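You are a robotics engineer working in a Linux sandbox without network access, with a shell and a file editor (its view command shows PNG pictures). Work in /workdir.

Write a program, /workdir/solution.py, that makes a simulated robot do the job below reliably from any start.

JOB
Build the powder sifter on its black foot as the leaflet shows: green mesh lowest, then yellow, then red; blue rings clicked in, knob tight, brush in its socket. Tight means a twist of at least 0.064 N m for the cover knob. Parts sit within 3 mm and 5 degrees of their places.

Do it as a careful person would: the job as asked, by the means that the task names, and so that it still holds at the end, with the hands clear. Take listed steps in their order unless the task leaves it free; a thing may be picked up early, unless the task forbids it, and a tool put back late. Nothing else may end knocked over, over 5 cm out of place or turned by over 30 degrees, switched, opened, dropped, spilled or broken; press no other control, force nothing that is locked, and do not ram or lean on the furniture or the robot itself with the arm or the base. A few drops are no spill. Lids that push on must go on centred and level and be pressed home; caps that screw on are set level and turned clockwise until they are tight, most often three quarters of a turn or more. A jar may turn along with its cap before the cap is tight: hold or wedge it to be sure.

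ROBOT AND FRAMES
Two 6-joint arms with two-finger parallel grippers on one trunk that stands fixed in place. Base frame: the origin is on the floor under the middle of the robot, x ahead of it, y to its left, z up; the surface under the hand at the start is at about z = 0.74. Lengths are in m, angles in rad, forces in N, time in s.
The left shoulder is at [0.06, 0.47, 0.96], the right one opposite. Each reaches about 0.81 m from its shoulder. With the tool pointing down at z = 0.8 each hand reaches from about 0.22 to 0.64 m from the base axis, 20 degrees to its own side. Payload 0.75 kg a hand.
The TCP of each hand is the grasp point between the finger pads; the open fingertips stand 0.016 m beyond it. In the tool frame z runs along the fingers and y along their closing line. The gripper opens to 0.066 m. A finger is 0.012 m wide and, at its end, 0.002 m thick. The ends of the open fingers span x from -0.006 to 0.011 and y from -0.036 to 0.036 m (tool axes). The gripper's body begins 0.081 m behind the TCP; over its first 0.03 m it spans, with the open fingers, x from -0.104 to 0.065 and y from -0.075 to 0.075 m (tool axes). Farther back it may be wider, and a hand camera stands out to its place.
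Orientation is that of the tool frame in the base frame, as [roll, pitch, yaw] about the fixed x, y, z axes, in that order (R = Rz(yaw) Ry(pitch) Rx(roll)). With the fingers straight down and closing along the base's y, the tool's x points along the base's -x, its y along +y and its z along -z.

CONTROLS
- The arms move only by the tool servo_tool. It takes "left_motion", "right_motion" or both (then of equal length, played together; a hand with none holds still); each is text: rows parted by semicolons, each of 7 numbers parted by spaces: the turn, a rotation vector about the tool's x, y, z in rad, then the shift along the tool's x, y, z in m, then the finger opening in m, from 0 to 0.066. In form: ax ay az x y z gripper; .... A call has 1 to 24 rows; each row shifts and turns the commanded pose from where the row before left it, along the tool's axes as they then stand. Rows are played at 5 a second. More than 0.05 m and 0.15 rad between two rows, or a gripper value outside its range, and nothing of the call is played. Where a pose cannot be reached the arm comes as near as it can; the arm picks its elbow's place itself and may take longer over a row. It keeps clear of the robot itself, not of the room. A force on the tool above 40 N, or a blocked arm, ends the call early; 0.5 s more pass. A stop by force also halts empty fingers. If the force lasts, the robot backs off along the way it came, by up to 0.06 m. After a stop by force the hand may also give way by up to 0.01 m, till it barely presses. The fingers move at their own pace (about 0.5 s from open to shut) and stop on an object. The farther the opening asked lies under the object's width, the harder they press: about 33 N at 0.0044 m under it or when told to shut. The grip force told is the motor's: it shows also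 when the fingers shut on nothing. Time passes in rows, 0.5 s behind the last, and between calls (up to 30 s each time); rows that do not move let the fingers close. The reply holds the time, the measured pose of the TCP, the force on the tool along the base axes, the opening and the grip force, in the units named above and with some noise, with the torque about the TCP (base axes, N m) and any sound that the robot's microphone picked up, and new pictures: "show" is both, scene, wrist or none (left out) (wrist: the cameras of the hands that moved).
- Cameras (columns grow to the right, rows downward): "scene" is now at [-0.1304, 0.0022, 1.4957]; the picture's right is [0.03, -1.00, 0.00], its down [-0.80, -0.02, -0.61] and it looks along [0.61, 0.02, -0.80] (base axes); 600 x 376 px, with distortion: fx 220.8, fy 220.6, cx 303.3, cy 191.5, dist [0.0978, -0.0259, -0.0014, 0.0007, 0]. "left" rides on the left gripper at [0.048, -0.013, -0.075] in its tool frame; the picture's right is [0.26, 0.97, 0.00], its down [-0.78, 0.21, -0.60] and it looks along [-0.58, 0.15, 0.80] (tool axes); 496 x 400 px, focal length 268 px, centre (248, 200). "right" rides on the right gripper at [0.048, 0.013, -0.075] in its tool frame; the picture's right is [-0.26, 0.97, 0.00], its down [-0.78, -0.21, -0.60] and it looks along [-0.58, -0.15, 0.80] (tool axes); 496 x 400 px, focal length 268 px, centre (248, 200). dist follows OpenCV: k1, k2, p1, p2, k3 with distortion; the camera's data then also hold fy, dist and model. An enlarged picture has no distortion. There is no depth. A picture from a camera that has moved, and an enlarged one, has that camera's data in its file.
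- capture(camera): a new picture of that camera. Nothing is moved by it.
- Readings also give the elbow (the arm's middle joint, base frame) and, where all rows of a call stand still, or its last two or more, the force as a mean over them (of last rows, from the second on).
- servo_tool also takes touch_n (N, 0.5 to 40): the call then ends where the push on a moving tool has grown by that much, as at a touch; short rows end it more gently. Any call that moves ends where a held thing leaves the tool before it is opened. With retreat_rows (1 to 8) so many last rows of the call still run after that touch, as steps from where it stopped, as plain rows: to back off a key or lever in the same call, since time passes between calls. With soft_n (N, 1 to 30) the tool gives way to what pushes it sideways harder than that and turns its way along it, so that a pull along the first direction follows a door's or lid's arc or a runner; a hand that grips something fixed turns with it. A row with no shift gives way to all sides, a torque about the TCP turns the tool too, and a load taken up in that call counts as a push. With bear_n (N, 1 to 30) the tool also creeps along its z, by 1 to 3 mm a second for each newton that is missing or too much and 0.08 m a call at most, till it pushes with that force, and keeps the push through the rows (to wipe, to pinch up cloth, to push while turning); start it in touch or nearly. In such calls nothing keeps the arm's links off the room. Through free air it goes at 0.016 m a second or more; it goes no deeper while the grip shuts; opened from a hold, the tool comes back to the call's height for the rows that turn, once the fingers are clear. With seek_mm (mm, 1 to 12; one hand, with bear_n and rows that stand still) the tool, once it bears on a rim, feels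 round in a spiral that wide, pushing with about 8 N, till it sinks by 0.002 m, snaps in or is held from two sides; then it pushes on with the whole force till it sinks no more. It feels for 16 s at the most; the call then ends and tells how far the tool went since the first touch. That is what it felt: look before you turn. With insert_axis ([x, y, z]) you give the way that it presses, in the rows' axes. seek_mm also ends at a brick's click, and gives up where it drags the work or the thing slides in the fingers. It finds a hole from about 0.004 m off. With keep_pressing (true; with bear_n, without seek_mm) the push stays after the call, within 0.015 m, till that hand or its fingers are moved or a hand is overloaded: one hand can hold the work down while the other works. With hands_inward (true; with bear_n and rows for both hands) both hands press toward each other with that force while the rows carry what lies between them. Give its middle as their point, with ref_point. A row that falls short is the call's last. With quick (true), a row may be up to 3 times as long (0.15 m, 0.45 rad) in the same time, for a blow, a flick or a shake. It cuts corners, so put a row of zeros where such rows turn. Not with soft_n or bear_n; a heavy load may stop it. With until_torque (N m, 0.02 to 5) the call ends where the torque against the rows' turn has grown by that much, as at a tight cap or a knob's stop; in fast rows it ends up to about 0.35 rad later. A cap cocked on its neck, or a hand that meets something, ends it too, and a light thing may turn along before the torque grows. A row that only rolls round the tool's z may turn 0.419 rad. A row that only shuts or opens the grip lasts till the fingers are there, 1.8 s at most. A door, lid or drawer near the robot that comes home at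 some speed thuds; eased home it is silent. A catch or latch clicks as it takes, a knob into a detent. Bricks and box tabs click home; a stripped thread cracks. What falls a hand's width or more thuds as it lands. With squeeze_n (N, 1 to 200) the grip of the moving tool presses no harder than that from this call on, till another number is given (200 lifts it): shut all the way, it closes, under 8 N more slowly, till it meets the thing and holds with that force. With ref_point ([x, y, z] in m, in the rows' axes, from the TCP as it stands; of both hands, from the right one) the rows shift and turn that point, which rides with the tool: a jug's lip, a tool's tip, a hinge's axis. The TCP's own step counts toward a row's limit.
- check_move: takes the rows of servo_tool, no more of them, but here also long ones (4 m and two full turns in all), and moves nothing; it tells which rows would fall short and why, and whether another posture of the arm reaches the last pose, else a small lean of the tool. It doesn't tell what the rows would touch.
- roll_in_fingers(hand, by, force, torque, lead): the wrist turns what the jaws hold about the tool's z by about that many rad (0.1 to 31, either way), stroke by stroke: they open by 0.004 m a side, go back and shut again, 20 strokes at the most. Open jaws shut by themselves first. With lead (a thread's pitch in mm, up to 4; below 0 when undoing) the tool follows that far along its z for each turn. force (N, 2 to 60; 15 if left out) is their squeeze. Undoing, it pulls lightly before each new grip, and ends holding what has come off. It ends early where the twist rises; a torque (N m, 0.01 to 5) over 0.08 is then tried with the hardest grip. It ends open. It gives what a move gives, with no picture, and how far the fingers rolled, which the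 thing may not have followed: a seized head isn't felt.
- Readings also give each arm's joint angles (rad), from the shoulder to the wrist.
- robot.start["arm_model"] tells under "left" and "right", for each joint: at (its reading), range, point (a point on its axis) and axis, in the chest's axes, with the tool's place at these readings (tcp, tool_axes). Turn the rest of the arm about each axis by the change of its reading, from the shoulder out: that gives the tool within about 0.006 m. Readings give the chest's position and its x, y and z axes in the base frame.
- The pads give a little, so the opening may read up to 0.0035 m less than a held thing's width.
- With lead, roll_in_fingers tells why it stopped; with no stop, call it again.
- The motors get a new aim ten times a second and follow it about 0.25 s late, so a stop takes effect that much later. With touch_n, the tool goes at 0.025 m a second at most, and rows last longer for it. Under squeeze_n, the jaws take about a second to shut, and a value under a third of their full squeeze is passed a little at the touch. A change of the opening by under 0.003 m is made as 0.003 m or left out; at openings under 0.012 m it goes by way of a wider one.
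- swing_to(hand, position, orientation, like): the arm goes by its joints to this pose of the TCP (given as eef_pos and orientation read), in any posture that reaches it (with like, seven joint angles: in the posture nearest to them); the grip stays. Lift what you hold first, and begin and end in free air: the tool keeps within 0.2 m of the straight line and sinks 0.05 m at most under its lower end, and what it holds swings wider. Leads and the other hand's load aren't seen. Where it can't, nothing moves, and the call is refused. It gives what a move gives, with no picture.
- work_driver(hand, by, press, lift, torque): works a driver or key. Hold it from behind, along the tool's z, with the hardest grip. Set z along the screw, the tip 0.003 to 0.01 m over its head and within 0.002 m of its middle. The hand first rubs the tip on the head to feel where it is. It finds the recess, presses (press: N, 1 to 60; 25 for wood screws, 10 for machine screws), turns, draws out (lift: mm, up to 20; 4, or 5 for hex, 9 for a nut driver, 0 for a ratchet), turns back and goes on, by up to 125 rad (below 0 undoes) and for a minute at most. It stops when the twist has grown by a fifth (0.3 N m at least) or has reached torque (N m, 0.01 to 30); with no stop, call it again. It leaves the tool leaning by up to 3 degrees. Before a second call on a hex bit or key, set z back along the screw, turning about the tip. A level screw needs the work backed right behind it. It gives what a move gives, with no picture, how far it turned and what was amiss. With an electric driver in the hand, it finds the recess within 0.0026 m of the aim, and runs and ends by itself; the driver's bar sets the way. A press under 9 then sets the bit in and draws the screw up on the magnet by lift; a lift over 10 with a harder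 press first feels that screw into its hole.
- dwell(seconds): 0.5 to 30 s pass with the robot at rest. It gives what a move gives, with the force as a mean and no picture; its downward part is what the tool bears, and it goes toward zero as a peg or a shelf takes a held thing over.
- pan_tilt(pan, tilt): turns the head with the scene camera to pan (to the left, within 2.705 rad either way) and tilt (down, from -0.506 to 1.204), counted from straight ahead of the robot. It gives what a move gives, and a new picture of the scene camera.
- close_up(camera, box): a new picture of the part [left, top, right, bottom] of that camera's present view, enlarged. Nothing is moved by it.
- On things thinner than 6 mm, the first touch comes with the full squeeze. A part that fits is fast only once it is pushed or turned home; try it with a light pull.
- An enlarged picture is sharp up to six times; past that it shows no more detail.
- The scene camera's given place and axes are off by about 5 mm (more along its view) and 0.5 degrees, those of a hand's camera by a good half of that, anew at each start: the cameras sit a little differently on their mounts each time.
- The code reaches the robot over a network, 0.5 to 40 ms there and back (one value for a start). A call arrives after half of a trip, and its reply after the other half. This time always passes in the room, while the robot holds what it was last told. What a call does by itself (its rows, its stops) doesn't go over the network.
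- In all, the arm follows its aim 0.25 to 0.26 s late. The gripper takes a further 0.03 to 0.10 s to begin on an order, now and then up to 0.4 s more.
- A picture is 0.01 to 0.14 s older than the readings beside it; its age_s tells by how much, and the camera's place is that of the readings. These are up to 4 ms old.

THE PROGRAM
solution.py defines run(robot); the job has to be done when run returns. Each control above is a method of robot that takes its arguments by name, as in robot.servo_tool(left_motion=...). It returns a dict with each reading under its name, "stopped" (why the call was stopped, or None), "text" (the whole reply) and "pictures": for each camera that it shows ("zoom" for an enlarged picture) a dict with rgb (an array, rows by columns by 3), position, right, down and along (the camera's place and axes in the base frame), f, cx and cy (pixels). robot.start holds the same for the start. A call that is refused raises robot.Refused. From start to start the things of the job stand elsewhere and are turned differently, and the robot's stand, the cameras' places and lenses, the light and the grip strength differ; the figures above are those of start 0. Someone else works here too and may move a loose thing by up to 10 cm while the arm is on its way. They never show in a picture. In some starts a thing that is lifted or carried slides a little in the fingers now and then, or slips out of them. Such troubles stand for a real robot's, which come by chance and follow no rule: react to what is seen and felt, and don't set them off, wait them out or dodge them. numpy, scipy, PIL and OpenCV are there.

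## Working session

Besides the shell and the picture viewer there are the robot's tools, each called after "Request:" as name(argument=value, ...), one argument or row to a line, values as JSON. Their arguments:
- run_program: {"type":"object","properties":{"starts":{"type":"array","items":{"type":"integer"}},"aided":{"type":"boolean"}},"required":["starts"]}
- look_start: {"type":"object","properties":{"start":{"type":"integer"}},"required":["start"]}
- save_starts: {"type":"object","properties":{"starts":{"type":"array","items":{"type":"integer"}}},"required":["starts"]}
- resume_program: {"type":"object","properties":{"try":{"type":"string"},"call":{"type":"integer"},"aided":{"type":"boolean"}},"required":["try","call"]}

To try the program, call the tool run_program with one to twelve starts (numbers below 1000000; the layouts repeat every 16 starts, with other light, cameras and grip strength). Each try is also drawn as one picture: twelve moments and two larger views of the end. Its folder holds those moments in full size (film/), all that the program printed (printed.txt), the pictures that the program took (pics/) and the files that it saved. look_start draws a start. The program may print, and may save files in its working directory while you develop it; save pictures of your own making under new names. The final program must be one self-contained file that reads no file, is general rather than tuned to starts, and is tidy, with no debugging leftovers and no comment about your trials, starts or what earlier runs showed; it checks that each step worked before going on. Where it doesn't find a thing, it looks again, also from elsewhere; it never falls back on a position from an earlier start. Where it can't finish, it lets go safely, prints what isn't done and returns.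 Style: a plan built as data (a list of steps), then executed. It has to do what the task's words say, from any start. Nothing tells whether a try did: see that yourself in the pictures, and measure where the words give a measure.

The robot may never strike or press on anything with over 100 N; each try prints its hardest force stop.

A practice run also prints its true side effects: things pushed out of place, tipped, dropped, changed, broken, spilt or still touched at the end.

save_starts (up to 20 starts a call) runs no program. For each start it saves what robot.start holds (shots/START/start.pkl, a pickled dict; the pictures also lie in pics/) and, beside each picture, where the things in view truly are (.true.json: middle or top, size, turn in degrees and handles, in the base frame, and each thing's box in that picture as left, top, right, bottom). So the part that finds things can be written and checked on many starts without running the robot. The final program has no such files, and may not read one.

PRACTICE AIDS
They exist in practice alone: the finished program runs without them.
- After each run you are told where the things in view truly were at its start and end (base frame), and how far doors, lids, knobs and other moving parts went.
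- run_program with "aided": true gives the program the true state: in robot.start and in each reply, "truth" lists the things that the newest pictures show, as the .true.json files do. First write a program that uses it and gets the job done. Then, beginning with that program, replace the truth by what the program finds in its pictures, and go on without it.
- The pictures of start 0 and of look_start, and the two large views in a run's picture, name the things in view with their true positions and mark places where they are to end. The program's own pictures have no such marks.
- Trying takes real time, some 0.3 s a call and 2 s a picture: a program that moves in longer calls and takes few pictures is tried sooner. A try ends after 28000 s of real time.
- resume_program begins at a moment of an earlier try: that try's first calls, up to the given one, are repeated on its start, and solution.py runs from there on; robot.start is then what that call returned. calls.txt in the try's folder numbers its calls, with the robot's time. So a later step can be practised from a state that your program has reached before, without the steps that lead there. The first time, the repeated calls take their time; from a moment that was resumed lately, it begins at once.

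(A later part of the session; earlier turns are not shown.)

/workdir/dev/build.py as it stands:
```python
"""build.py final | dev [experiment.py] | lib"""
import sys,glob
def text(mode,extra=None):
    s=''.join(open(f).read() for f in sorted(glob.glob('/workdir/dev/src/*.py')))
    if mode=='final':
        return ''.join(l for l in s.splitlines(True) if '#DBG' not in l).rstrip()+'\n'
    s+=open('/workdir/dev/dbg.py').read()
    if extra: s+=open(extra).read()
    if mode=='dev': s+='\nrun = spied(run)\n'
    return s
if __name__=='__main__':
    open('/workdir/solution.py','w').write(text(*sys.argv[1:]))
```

Request:
run_program(
  starts=[504,520,511,498,503,499,500,509,496,507,508,506],
  aided=true,
)

```text
start 504: the program ran to its end; ended at 1335 s after 1121 calls; force stops 0; side effects: none; picture: runs/024_start504/film.png
truly, at the start (base frame, m): sifter pan middle [0.65, 0.125, 0.77], turned -90.0 degrees; sifter frame middle [0.407, 0.057, 0.77], turned -27.0 degrees; green fine mesh middle [0.403, -0.126, 0.763], turned 139.0 degrees; lump sweeper middle [0.53, 0.146, 0.759], turned -48.0 degrees; sifter frame middle [0.411, 0.213, 0.77], turned -173.0 degrees; yellow medium mesh middle [0.451, -0.403, 0.763], turned 0.0 degrees; lump sweeper middle [0.532, 0.306, 0.759], turned 26.0 degrees; sifter frame middle [0.515, 0.451, 0.768], turned 13.0 degrees; red coarse mesh middle [0.391, -0.268, 0.763], turned 168.0 degrees; lump sweeper middle [0.532, -0.182, 0.759], turned 38.0 degrees; sifter cover middle [0.65, 0.253, 0.769], turned -90.0 degrees; sieve brush middle [0.65, 0.381, 0.811], turned -90.0 degrees; blue clamp ring middle [0.65, -0.145, 0.762], turned -90.0 degrees; blue clamp ring middle [0.65, -0.273, 0.762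], turned -90.0 degrees; blue clamp ring middle [0.669, -0.434, 0.762], turned -66.0 degrees; cover knob middle [0.564, -0.326, 0.761], turned 56.0 degrees
truly, at the end (base frame, m): sifter pan middle [0.588, -0.01, 0.784], turned -137.0 degrees; sifter frame middle [0.589, -0.01, 0.814], turned -8.0 degrees; sifter frame middle [0.59, -0.01, 0.856], turned -74.0 degrees; sifter frame middle [0.59, -0.011, 0.898], turned -125.0 degrees; sifter cover middle [0.59, -0.01, 0.938], turned -128.0 degrees; sieve brush middle [0.506, -0.009, 0.825], turned -32.0 degrees; blue clamp ring middle [0.59, -0.011, 0.918], turned -55.0 degrees; blue clamp ring middle [0.59, -0.01, 0.876], turned -125.0 degrees; blue clamp ring middle [0.589, -0.01, 0.834], turned -117.0 degrees; cover knob middle [0.59, -0.01, 0.953], turned 129.0 degrees
The sifter is built.

start 520: the program ran to its end; ended at 1381 s after 1175 calls; force stops 0; side effects: none; picture: runs/024_start520/film.png
truly, at the start (base frame, m): sifter pan middle [0.65, 0.125, 0.77], turned -90.0 degrees; sifter frame middle [0.407, 0.057, 0.77], turned -27.0 degrees; green fine mesh middle [0.403, -0.126, 0.763], turned 139.0 degrees; lump sweeper middle [0.53, 0.146, 0.759], turned -48.0 degrees; sifter frame middle [0.411, 0.213, 0.77], turned -173.0 degrees; yellow medium mesh middle [0.451, -0.403, 0.763], turned 0.0 degrees; lump sweeper middle [0.532, 0.306, 0.759], turned 26.0 degrees; sifter frame middle [0.515, 0.451, 0.768], turned 13.0 degrees; red coarse mesh middle [0.391, -0.268, 0.763], turned 168.0 degrees; lump sweeper middle [0.532, -0.182, 0.759], turned 38.0 degrees; sifter cover middle [0.65, 0.253, 0.769], turned -90.0 degrees; sieve brush middle [0.65, 0.381, 0.811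], turned -90.0 degrees; blue clamp ring middle [0.65, -0.145, 0.762], turned -90.0 degrees; blue clamp ring middle [0.65, -0.273, 0.762], turned -90.0 degrees; blue clamp ring middle [0.669, -0.434, 0.762], turned -66.0 degrees; cover knob middle [0.564, -0.326, 0.761], turned 56.0 degrees
truly, at the end (base frame, m): sifter pan middle [0.589, -0.009, 0.784], turned -133.0 degrees; sifter frame middle [0.59, -0.009, 0.814], turned 9.0 degrees; sifter frame middle [0.59, -0.009, 0.856], turned -65.0 degrees; sifter frame middle [0.59, -0.01, 0.898], turned -125.0 degrees; sifter cover middle [0.59, -0.01, 0.938], turned -166.0 degrees; sieve brush middle [0.506, -0.009, 0.825], turned -31.0 degrees; blue clamp ring middle [0.59, -0.01, 0.918], turned -53.0 degrees; blue clamp ring middle [0.59, -0.009, 0.876], turned -120.0 degrees; blue clamp ring middle [0.59, -0.009, 0.834], turned -81.0 degrees; cover knob middle [0.59, -0.01, 0.953], turned 91.0 degrees
The sifter is built.

start 511: the program ran to its end; ended at 1197 s after 1011 calls; force stops 0; side effects: none; picture: runs/024_start511/film.png
truly, at the start (base frame, m): sifter pan middle [0.376, 0.118, 0.77], turned -1.0 degrees; sifter frame middle [0.354, -0.014, 0.77], turned 101.0 degrees; green fine mesh middle [0.38, -0.145, 0.763], turned -90.0 degrees; lump sweeper middle [0.492, 0.413, 0.759], turned 110.0 degrees; sifter frame middle [0.595, 0.148, 0.77], turned 105.0 degrees; yellow medium mesh middle [0.353, -0.437, 0.763], turned -168.0 degrees; lump sweeper middle [0.446, 0.289, 0.759], turned 131.0 degrees; sifter frame middle [0.356, 0.403, 0.77], turned -8.0 degrees; red coarse mesh middle [0.38, -0.273, 0.763], turned -90.0 degrees; lump sweeper middle [0.539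, -0.43, 0.759], turned 36.0 degrees; sifter cover middle [0.654, 0.298, 0.769], turned 86.0 degrees; sieve brush middle [0.6, 0.381, 0.811], turned -90.0 degrees; blue clamp ring middle [0.6, -0.145, 0.762], turned -90.0 degrees; blue clamp ring middle [0.6, -0.273, 0.762], turned -90.0 degrees; blue clamp ring middle [0.67, -0.445, 0.757], turned 58.0 degrees; cover knob middle [0.49, -0.287, 0.761], turned 32.0 degrees
truly, at the end (base frame, m): sifter pan middle [0.54, -0.011, 0.784], turned -6.0 degrees; sifter frame middle [0.54, -0.012, 0.814], turned 151.0 degrees; sifter frame middle [0.539, -0.011, 0.856], turned 16.0 degrees; sifter frame middle [0.54, -0.01, 0.898], turned -60.0 degrees; sifter cover middle [0.54, -0.01, 0.938], turned -160.0 degrees; sieve brush middle [0.456, -0.009, 0.825], turned -11.0 degrees; blue clamp ring middle [0.54, -0.01, 0.918], turned -87.0 degrees; blue clamp ring middle [0.54, -0.012, 0.834], turned -21.0 degrees; blue clamp ring middle [0.539, -0.011, 0.876], turned 99.0 degrees; cover knob middle [0.54, -0.01, 0.953], turned -60.0 degrees
The sifter is built.

start 498: the program ran to its end; ended at 1204 s after 1003 calls; force stops 0; side effects: none; picture: runs/024_start498/film.png
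truly, at the start (base frame, m): sifter pan middle [0.6, 0.125, 0.77], turned -90.0 degrees; sifter frame middle [0.334, 0.093, 0.77], turned 35.0 degrees; green fine mesh middle [0.341, -0.091, 0.763], turned -59.0 degrees; lump sweeper middle [0.666, 0.438, 0.757], turned -151.0 degrees; sifter frame middle [0.38, 0.253, 0.77], turned -90.0 degrees; yellow medium mesh middle [0.369, -0.45, 0.763], turned 85.0 degrees; lump sweeper middle [0.483, 0.44, 0.759], turned 110.0 degrees; sifter frame middle [0.346, 0.448, 0.766], turned -98.0 degrees; red coarse mesh middle [0.348, -0.234, 0.763], turned 136.0 degrees; lump sweeper middle [0.489, -0.184, 0.759], turned 81.0 degrees; sifter cover middle [0.495, 0.269, 0.769], turned 179.0 degrees; sieve brush middle [0.6, 0.381, 0.811], turned -90.0 degrees; blue clamp ring middle [0.6, -0.145, 0.762], turned -90.0 degrees; blue clamp ring middle [0.6, -0.273, 0.762], turned -90.0 degrees; blue clamp ring middle [0.591, -0.416, 0.762], turned 163.0 degrees; cover knob middle [0.474, -0.375, 0.761], turned 31.0 degrees
truly, at the end (base frame, m): sifter pan middle [0.54, -0.011, 0.784], turned -129.0 degrees; sifter frame middle [0.539, -0.01, 0.814], turned 30.0 degrees; sifter frame middle [0.539, -0.01, 0.856], turned -56.0 degrees; sifter frame middle [0.539, -0.01, 0.898], turned 31.0 degrees; sifter cover middle [0.54, -0.01, 0.938], turned 130.0 degrees; sieve brush middle [0.456, -0.009, 0.825], turned -9.0 degrees; blue clamp ring middle [0.539, -0.01, 0.918], turned -136.0 degrees; blue clamp ring middle [0.539, -0.01, 0.834], turned -79.0 degrees; blue clamp ring middle [0.539, -0.01, 0.876], turned -149.0 degrees; cover knob middle [0.54, -0.01, 0.953], turned -113.0 degrees
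The sifter is built.

start 503: the program ran to its end; ended at 1384 s after 1149 calls; force stops 0; side effects: none; picture: runs/024_start503/film.png
truly, at the start (base frame, m): sifter pan middle [0.523, 0.144, 0.77], turned -164.0 degrees; sifter frame middle [0.361, 0.086, 0.77], turned 87.0 degrees; green fine mesh middle [0.38, -0.145, 0.763], turned -90.0 degrees; lump sweeper middle [0.516, 0.41, 0.759], turned 89.0 degrees; sifter frame middle [0.332, 0.236, 0.77], turned -7.0 degrees; yellow medium mesh middle [0.388, -0.454, 0.763], turned 71.0 degrees; lump sweeper middle [0.626, 0.442, 0.759], turned -93.0 degrees; sifter frame middle [0.367, 0.428, 0.77], turned -113.0 degrees; red coarse mesh middle [0.33, -0.277, 0.763], turned 26.0 degrees; lump sweeper middle [0.39, -0.022, 0.759], turned -86.0 degrees; sifter cover middle [0.627, 0.287, 0.769], turned 83.0 degrees; sieve brush middle [0.6, 0.381, 0.811], turned -90.0 degrees; blue clamp ring middle [0.6, -0.145, 0.762], turned -90.0 degrees; blue clamp ring middle [0.6, -0.273, 0.762], turned -90.0 degrees; blue clamp ring middle [0.644, -0.464, 0.757], turned -33.0 degrees; cover knob middle [0.512, -0.363, 0.761], turned 26.0 degrees
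truly, at the end (base frame, m): sifter pan middle [0.539, -0.011, 0.784], turned -117.0 degrees; sifter frame middle [0.54, -0.01, 0.856], turned 62.0 degrees; sifter frame middle [0.539, -0.01, 0.814], turned 66.0 degrees; sifter frame middle [0.54, -0.01, 0.898], turned -81.0 degrees; sifter cover middle [0.541, -0.009, 0.938], turned -107.0 degrees; sieve brush middle [0.456, -0.009, 0.825], turned -3.0 degrees; blue clamp ring middle [0.54, -0.01, 0.918], turned -123.0 degrees; blue clamp ring middle [0.54, -0.01, 0.876], turned -30.0 degrees; blue clamp ring middle [0.539, -0.01, 0.834], turned 15.0 degrees; cover knob middle [0.541, -0.009, 0.953], turned 23.0 degrees
The sifter is built.

start 499: the program ran to its end; ended at 1213 s after 976 calls; force stops 0; side effects: none; picture: runs/024_start499/film.png
truly, at the start (base frame, m): sifter pan middle [0.6, 0.125, 0.77], turned -90.0 degrees; sifter frame middle [0.336, 0.126, 0.77], turned -84.0 degrees; green fine mesh middle [0.333, -0.143, 0.763], turned -137.0 degrees; lump sweeper middle [0.488, 0.401, 0.759], turned 56.0 degrees; sifter frame middle [0.38, 0.253, 0.77], turned -90.0 degrees; yellow medium mesh middle [0.344, -0.431, 0.763], turned 148.0 degrees; lump sweeper middle [0.459, 0.107, 0.759], turned -1.0 degrees; sifter frame middle [0.38, 0.381, 0.77], turned -90.0 degrees; red coarse mesh middle [0.356, -0.292, 0.763], turned -62.0 degrees; lump sweeper middle [0.373, 0.003, 0.759], turned 106.0 degrees; sifter cover middle [0.572, 0.259, 0.769], turned -157.0 degrees; sieve brush middle [0.6, 0.381, 0.811], turned -90.0 degrees; blue clamp ring middle [0.6, -0.145, 0.762], turned -90.0 degrees; blue clamp ring middle [0.6, -0.273, 0.762], turned -90.0 degrees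; blue clamp ring middle [0.59, -0.442, 0.762], turned -106.0 degrees; cover knob middle [0.463, -0.453, 0.761], turned 14.0 degrees
truly, at the end (base frame, m): sifter pan middle [0.539, -0.01, 0.784], turned -122.0 degrees; sifter frame middle [0.539, -0.008, 0.814], turned -56.0 degrees; sifter frame middle [0.539, -0.009, 0.856], turned -7.0 degrees; sifter frame middle [0.54, -0.009, 0.898], turned -41.0 degrees; sifter cover middle [0.539, -0.009, 0.938], turned 45.0 degrees; sieve brush middle [0.457, -0.009, 0.825], turned -11.0 degrees; blue clamp ring middle [0.54, -0.009, 0.918], turned -87.0 degrees; blue clamp ring middle [0.539, -0.009, 0.876], turned -64.0 degrees; blue clamp ring middle [0.539, -0.008, 0.834], turned -12.0 degrees; cover knob middle [0.539, -0.009, 0.953], turned -109.0 degrees
The sifter is built.

start 500: the program ran to its end; ended at 1163 s after 964 calls; force stops 0; side effects: none; picture: runs/024_start500/film.png
truly, at the start (base frame, m): sifter pan middle [0.6, 0.125, 0.77], turned -90.0 degrees; sifter frame middle [0.344, 0.062, 0.77], turned 121.0 degrees; green fine mesh middle [0.34, -0.083, 0.763], turned -26.0 degrees; lump sweeper middle [0.48, 0.119, 0.759], turned -114.0 degrees; sifter frame middle [0.38, 0.253, 0.77], turned -90.0 degrees; yellow medium mesh middle [0.478, -0.445, 0.763], turned -1.0 degrees; lump sweeper middle [0.488, 0.293, 0.759], turned -88.0 degrees; sifter frame middle [0.487, 0.437, 0.77], turned -151.0 degrees; red coarse mesh middle [0.45, -0.322, 0.763], turned 91.0 degrees; lump sweeper middle [0.311, -0.346, 0.757], turned -88.0 degrees; sifter cover middle [0.627, 0.276, 0.769], turned 8.0 degrees; sieve brush middle [0.6, 0.381, 0.811], turned -90.0 degrees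; blue clamp ring middle [0.6, -0.145, 0.762], turned -90.0 degrees; blue clamp ring middle [0.6, -0.273, 0.762], turned -90.0 degrees; blue clamp ring middle [0.62, -0.462, 0.76], turned 34.0 degrees; cover knob middle [0.358, -0.418, 0.761], turned 20.0 degrees
truly, at the end (base frame, m): sifter pan middle [0.539, -0.01, 0.784], turned -123.0 degrees; sifter frame middle [0.538, -0.01, 0.814], turned 144.0 degrees; sifter frame middle [0.539, -0.01, 0.856], turned -14.0 degrees; sifter frame middle [0.539, -0.009, 0.898], turned -132.0 degrees; sifter cover middle [0.54, -0.009, 0.938], turned 149.0 degrees; sieve brush middle [0.456, -0.009, 0.825], turned -10.0 degrees; blue clamp ring middle [0.539, -0.009, 0.918], turned 137.0 degrees; blue clamp ring middle [0.538, -0.01, 0.834], turned -9.0 degrees; blue clamp ring middle [0.539, -0.01, 0.876], turned 139.0 degrees; cover knob middle [0.54, -0.009, 0.953], turned -60.0 degrees
The sifter is built.

start 509: the program ran to its end; ended at 1173 s after 969 calls; force stops 0; side effects: none; picture: runs/024_start509/film.png
truly, at the start (base frame, m): sifter pan middle [0.6, 0.125, 0.77], turned -90.0 degrees; sifter frame middle [0.343, 0.051, 0.77], turned 56.0 degrees; green fine mesh middle [0.346, -0.099, 0.763], turned -161.0 degrees; lump sweeper middle [0.498, 0.216, 0.759], turned 0.0 degrees; sifter frame middle [0.38, 0.253, 0.77], turned -90.0 degrees; yellow medium mesh middle [0.387, -0.438, 0.763], turned 71.0 degrees; lump sweeper middle [0.531, 0.377, 0.759], turned -137.0 degrees; sifter frame middle [0.398, 0.453, 0.768], turned -21.0 degrees; red coarse mesh middle [0.329, -0.266, 0.763], turned -22.0 degrees; lump sweeper middle [0.453, -0.236, 0.759], turned 7.0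 degrees; sifter cover middle [0.6, 0.253, 0.769], turned -90.0 degrees; sieve brush middle [0.6, 0.381, 0.811], turned -90.0 degrees; blue clamp ring middle [0.6, -0.145, 0.762], turned -90.0 degrees; blue clamp ring middle [0.6, -0.273, 0.762], turned -90.0 degrees; blue clamp ring middle [0.652, -0.413, 0.762], turned 63.0 degrees; cover knob middle [0.529, -0.389, 0.761], turned -128.0 degrees
truly, at the end (base frame, m): sifter pan middle [0.539, -0.009, 0.784], turned -161.0 degrees; sifter frame middle [0.539, -0.009, 0.856], turned 95.0 degrees; sifter frame middle [0.539, -0.009, 0.814], turned -4.0 degrees; sifter frame middle [0.54, -0.009, 0.898], turned 171.0 degrees; sifter cover middle [0.54, -0.009, 0.938], turned 81.0 degrees; sieve brush middle [0.456, -0.009, 0.825], turned -11.0 degrees; blue clamp ring middle [0.54, -0.009, 0.918], turned -99.0 degrees; blue clamp ring middle [0.539, -0.009, 0.876], turned -3.0 degrees; blue clamp ring middle [0.539, -0.009, 0.834], turned 127.0 degrees; cover knob middle [0.54, -0.009, 0.953], turned -148.0 degrees
The sifter is built.

start 496: the program ran to its end; ended at 1289 s after 1030 calls; force stops 0; side effects: none; picture: runs/024_start496/film.png
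truly, at the start (base frame, m): sifter pan middle [0.55, 0.025, 0.77], turned -90.0 degrees; sifter frame middle [0.33, 0.025, 0.77], turned -90.0 degrees; green fine mesh middle [0.292, -0.212, 0.763], turned 30.0 degrees; lump sweeper middle [0.293, -0.086, 0.759], turned 28.0 degrees; sifter frame middle [0.33, 0.153, 0.77], turned -90.0 degrees; yellow medium mesh middle [0.373, -0.529, 0.763], turned -6.0 degrees; lump sweeper middle [0.451, 0.353, 0.753], turned 150.0 degrees; sifter frame middle [0.33, 0.281, 0.77], turned -90.0 degrees; red coarse mesh middle [0.307, -0.358, 0.763], turned 102.0 degrees; lump sweeper middle [0.44, -0.273, 0.759], turned 133.0 degrees; sifter cover middle [0.55, 0.153, 0.769], turned -90.0 degrees; sieve brush middle [0.55, 0.281, 0.811], turned -90.0 degrees; blue clamp ring middle [0.55, -0.245, 0.762], turned -90.0 degrees; blue clamp ring middle [0.55, -0.373, 0.762], turned -90.0 degrees; blue clamp ring middle [0.586, -0.519, 0.762], turned -49.0 degrees; cover knob middle [0.468, -0.418, 0.761], turned -178.0 degrees
truly, at the end (base frame, m): sifter pan middle [0.49, -0.11, 0.784], turned -63.0 degrees; sifter frame middle [0.49, -0.109, 0.814], turned -108.0 degrees; sifter frame middle [0.489, -0.11, 0.856], turned -146.0 degrees; sifter frame middle [0.489, -0.11, 0.898], turned -165.0 degrees; sifter cover middle [0.489, -0.11, 0.938], turned 112.0 degrees; sieve brush middle [0.406, -0.11, 0.826], turned -9.0 degrees; blue clamp ring middle [0.489, -0.11, 0.918], turned -99.0 degrees; blue clamp ring middle [0.489, -0.11, 0.876], turned -80.0 degrees; blue clamp ring middle [0.49, -0.109, 0.834], turned 9.0 degrees; cover knob middle [0.489, -0.11, 0.953], turned 136.0 degrees
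The sifter is built.

start 507: the program ran to its end; ended at 1245 s after 1019 calls; force stops 0; side effects: none; picture: runs/024_start507/film.png
truly, at the start (base frame, m): sifter pan middle [0.364, -0.103, 0.77], turned -71.0 degrees; sifter frame middle [0.38, 0.025, 0.77], turned -90.0 degrees; green fine mesh middle [0.38, -0.245, 0.763], turned -90.0 degrees; lump sweeper middle [0.478, -0.238, 0.759], turned 82.0 degrees; sifter frame middle [0.38, 0.153, 0.77], turned -90.0 degrees; yellow medium mesh middle [0.467, -0.541, 0.763], turned 2.0 degrees; lump sweeper middle [0.497, 0.343, 0.759], turned 114.0 degrees; sifter frame middle [0.347, 0.348, 0.766], turned 40.0 degrees; red coarse mesh middle [0.38, -0.373, 0.763], turned -90.0 degrees; lump sweeper middle [0.342, -0.531, 0.759], turned -106.0 degrees; sifter cover middle [0.509, 0.069, 0.769], turned -67.0 degrees; blue clamp ring middle [0.6, -0.245, 0.762], turned -90.0 degrees; blue clamp ring middle [0.6, -0.373, 0.762], turned -90.0 degrees; blue clamp ring middle [0.668, -0.531, 0.758], turned 167.0 degrees; cover knob middle [0.434, -0.456, 0.761], turned -26.0 degrees; sifter parts board middle [0.49, -0.11, 0.757], turned -90.0 degrees
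truly, at the end (base frame, m): sifter pan middle [0.539, -0.11, 0.784], turned -2.0 degrees; sifter frame middle [0.539, -0.109, 0.814], turned -125.0 degrees; sifter frame middle [0.538, -0.109, 0.856], turned -166.0 degrees; sifter frame middle [0.539, -0.109, 0.898], turned -140.0 degrees; sifter cover middle [0.539, -0.109, 0.938], turned 135.0 degrees; sieve brush middle [0.456, -0.109, 0.825], turned -37.0 degrees; blue clamp ring middle [0.539, -0.109, 0.918], turned -168.0 degrees; blue clamp ring middle [0.539, -0.109, 0.834], turned -98.0 degrees; blue clamp ring middle [0.538, -0.109, 0.876], turned 155.0 degrees; cover knob middle [0.539, -0.109, 0.953], turned -45.0 degrees
The sifter is built.

start 508: the program ran to its end; ended at 1183 s after 955 calls; force stops 0; side effects: none; picture: runs/024_start508/film.png
truly, at the start (base frame, m): sifter pan middle [0.6, 0.075, 0.77], turned -90.0 degrees; sifter frame middle [0.335, 0.058, 0.77], turned -7.0 degrees; green fine mesh middle [0.332, -0.091, 0.763], turned 66.0 degrees; lump sweeper middle [0.457, 0.057, 0.759], turned -172.0 degrees; sifter frame middle [0.38, 0.203, 0.77], turned -90.0 degrees; yellow medium mesh middle [0.38, -0.475, 0.763], turned -22.0 degrees; lump sweeper middle [0.547, 0.396, 0.759], turned 75.0 degrees; sifter frame middle [0.38, 0.331, 0.77], turned -90.0 degrees; red coarse mesh middle [0.38, -0.323, 0.763], turned -90.0 degrees; lump sweeper middle [0.443, -0.207, 0.759], turned -50.0 degrees; sifter cover middle [0.639, 0.234, 0.769], turned 59.0 degrees; sieve brush middle [0.6, 0.331, 0.811], turned -90.0 degrees; blue clamp ring middle [0.6, -0.195, 0.762], turned -90.0 degrees; blue clamp ring middle [0.6, -0.323, 0.762], turned -90.0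 degrees; blue clamp ring middle [0.653, -0.517, 0.757], turned 148.0 degrees; cover knob middle [0.505, -0.425, 0.761], turned -57.0 degrees
truly, at the end (base frame, m): sifter pan middle [0.539, -0.06, 0.784], turned -141.0 degrees; sifter frame middle [0.538, -0.059, 0.814], turned -10.0 degrees; sifter frame middle [0.539, -0.058, 0.856], turned -40.0 degrees; sifter frame middle [0.539, -0.059, 0.898], turned -151.0 degrees; sifter cover middle [0.54, -0.059, 0.938], turned -139.0 degrees; sieve brush middle [0.454, -0.061, 0.826], turned -27.0 degrees; blue clamp ring middle [0.538, -0.059, 0.834], turned -61.0 degrees; blue clamp ring middle [0.539, -0.058, 0.876], turned -73.0 degrees; blue clamp ring middle [0.539, -0.059, 0.918], turned 152.0 degrees; cover knob middle [0.54, -0.059, 0.953], turned 145.0 degrees
The sifter is built.

start 506: the program ran to its end; ended at 1190 s after 974 calls; force stops 0; side effects: none; picture: runs/024_start506/film.png
truly, at the start (base frame, m): sifter pan middle [0.504, 0.293, 0.77], turned 178.0 degrees; sifter frame middle [0.331, 0.054, 0.77], turned -2.0 degrees; green fine mesh middle [0.368, -0.085, 0.763], turned -70.0 degrees; lump sweeper middle [0.436, 0.154, 0.759], turned -104.0 degrees; sifter frame middle [0.363, 0.284, 0.77], turned 136.0 degrees; yellow medium mesh middle [0.379, -0.418, 0.761], turned 129.0 degrees; lump sweeper middle [0.521, 0.436, 0.759], turned 139.0 degrees; sifter frame middle [0.337, 0.487, 0.766], turned 69.0 degrees; red coarse mesh middle [0.346, -0.211, 0.763], turned 86.0 degrees; lump sweeper middle [0.481, -0.126, 0.759], turned -153.0 degrees; sifter cover middle [0.647, 0.337, 0.769], turned 12.0 degrees; sieve brush middle [0.6, 0.431, 0.811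], turned -90.0 degrees; blue clamp ring middle [0.6, -0.095, 0.762], turned -90.0 degrees; blue clamp ring middle [0.6, -0.223, 0.762], turned -90.0 degrees; blue clamp ring middle [0.597, -0.389, 0.762], turned 79.0 degrees; cover knob middle [0.44, -0.239, 0.761], turned 52.0 degrees
truly, at the end (base frame, m): sifter pan middle [0.539, 0.04, 0.784], turned -84.0 degrees; sifter frame middle [0.539, 0.04, 0.856], turned 5.0 degrees; sifter frame middle [0.539, 0.04, 0.814], turned 178.0 degrees; sifter frame middle [0.54, 0.041, 0.898], turned 173.0 degrees; sifter cover middle [0.54, 0.041, 0.938], turned 103.0 degrees; sieve brush middle [0.456, 0.041, 0.825], turned -11.0 degrees; blue clamp ring middle [0.54, 0.041, 0.918], turned 147.0 degrees; blue clamp ring middle [0.539, 0.04, 0.876], turned 172.0 degrees; blue clamp ring middle [0.539, 0.04, 0.834], turned 143.0 degrees; cover knob middle [0.54, 0.041, 0.953], turned 152.0 degrees
The sifter is built.
```

```bash
cd /workdir/dev; grep -e SETBACK -e REFUSED ../runs/024_start*/log.txt 2>/dev/null | cut -c1-220 | head -60; ls -d ../runs 2>/dev/null; ls -d /workdir/runs/024* | head -20
```

```text
../runs/024_start496/log.txt:[397 477s] REFUSED swing_to it found no way there; nothing moved
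../runs/024_start496/log.txt:[646 795s] SETBACK the knob is not where it was
../runs/024_start498/log.txt:[219 254s] REFUSED swing_to it found no way there; nothing moved
../runs/024_start498/log.txt:[514 601s] SETBACK the left arm does not reach
../runs/024_start498/log.txt:[522 606s] SETBACK the left arm does not reach
../runs/024_start498/log.txt:[583 682s] SETBACK the left arm was stopped on its way
../runs/024_start499/log.txt:[72 84s] SETBACK the right arm was stopped on its way
../runs/024_start499/log.txt:[245 295s] SETBACK the frame is not where it was
../runs/024_start499/log.txt:[422 511s] REFUSED swing_to it found no way there; nothing moved
../runs/024_start500/log.txt:[286 338s] SETBACK the ring is not where it was
../runs/024_start500/log.txt:[526 632s] REFUSED swing_to it found no way there; nothing moved
../runs/024_start500/log.txt:[527 632s] REFUSED swing_to it found no way there; nothing moved
../runs/024_start500/log.txt:[530 635s] REFUSED swing_to it found no way there; nothing moved
../runs/024_start500/log.txt:[604 719s] REFUSED swing_to it found no way there; nothing moved
../runs/024_start500/log.txt:[605 719s] REFUSED swing_to it found no way there; nothing moved
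../runs/024_start503/log.txt:[63 73s] SETBACK the frame is not where it was
../runs/024_start503/log.txt:[565 678s] SETBACK the sweeper is not seen in the fingers
../runs/024_start503/log.txt:[573 684s] SETBACK the sweeper is not seen in the fingers
../runs/024_start504/log.txt:[229 268s] REFUSED swing_to it found no way there; nothing moved
../runs/024_start504/log.txt:[266 317s] REFUSED swing_to it found no way there; nothing moved
../runs/024_start504/log.txt:[354 429s] REFUSED swing_to it found no way there; nothing moved
../runs/024_start506/log.txt:[258 306s] REFUSED swing_to it found no way there; nothing moved
../runs/024_start506/log.txt:[454 544s] REFUSED swing_to it found no way there; nothing moved
../runs/024_start507/log.txt:[354 418s] SETBACK the ring catches on the frame
../runs/024_start508/log.txt:[231 280s] REFUSED swing_to it found no way there; nothing moved
../runs/024_start508/log.txt:[389 474s] REFUSED swing_to it found no way there; nothing moved
../runs/024_start508/log.txt:[921 1148s] REFUSED swing_to it found no way there; nothing moved
../runs/024_start509/log.txt:[417 498s] REFUSED swing_to it found no way there; nothing moved
../runs/024_start509/log.txt:[418 498s] REFUSED swing_to it found no way there; nothing moved
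../runs/024_start511/log.txt:[317 367s] SETBACK the right arm was stopped on its way
../runs/024_start511/log.txt:[430 496s] REFUSED swing_to it found no way there; nothing moved
../runs/024_start511/log.txt:[431 496s] REFUSED swing_to it found no way there; nothing moved
../runs/024_start520/log.txt:[237 275s] REFUSED swing_to it found no way there; nothing moved
../runs/024_start520/log.txt:[272 317s] REFUSED swing_to it found no way there; nothing moved
../runs/024_start520/log.txt:[366 436s] REFUSED swing_to it found no way there; nothing moved
../runs
/workdir/runs/024_start496
/workdir/runs/024_start498
/workdir/runs/024_start499
/workdir/runs/024_start500
/workdir/runs/024_start503
/workdir/runs/024_start504
/workdir/runs/024_start506
/workdir/runs/024_start507
/workdir/runs/024_start508
/workdir/runs/024_start509
/workdir/runs/024_start511
/workdir/runs/024_start520
```

```bash
cd /workdir/dev; python build.py final; python unused.py; wc -l /workdir/solution.py; grep -n -e 'log(' -e 'record_' -e 'DBG' -e 'truth' -e 'open(' -e 'pickle' /workdir/solution.py | head
```

```text
unused def run
undefined set()
2042 /workdir/solution.py
1078:        contrast = np.clip(3 * (sign * np.log((tones + 10) / (usual + 10.0)) - 0.15), 0, 1)
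```

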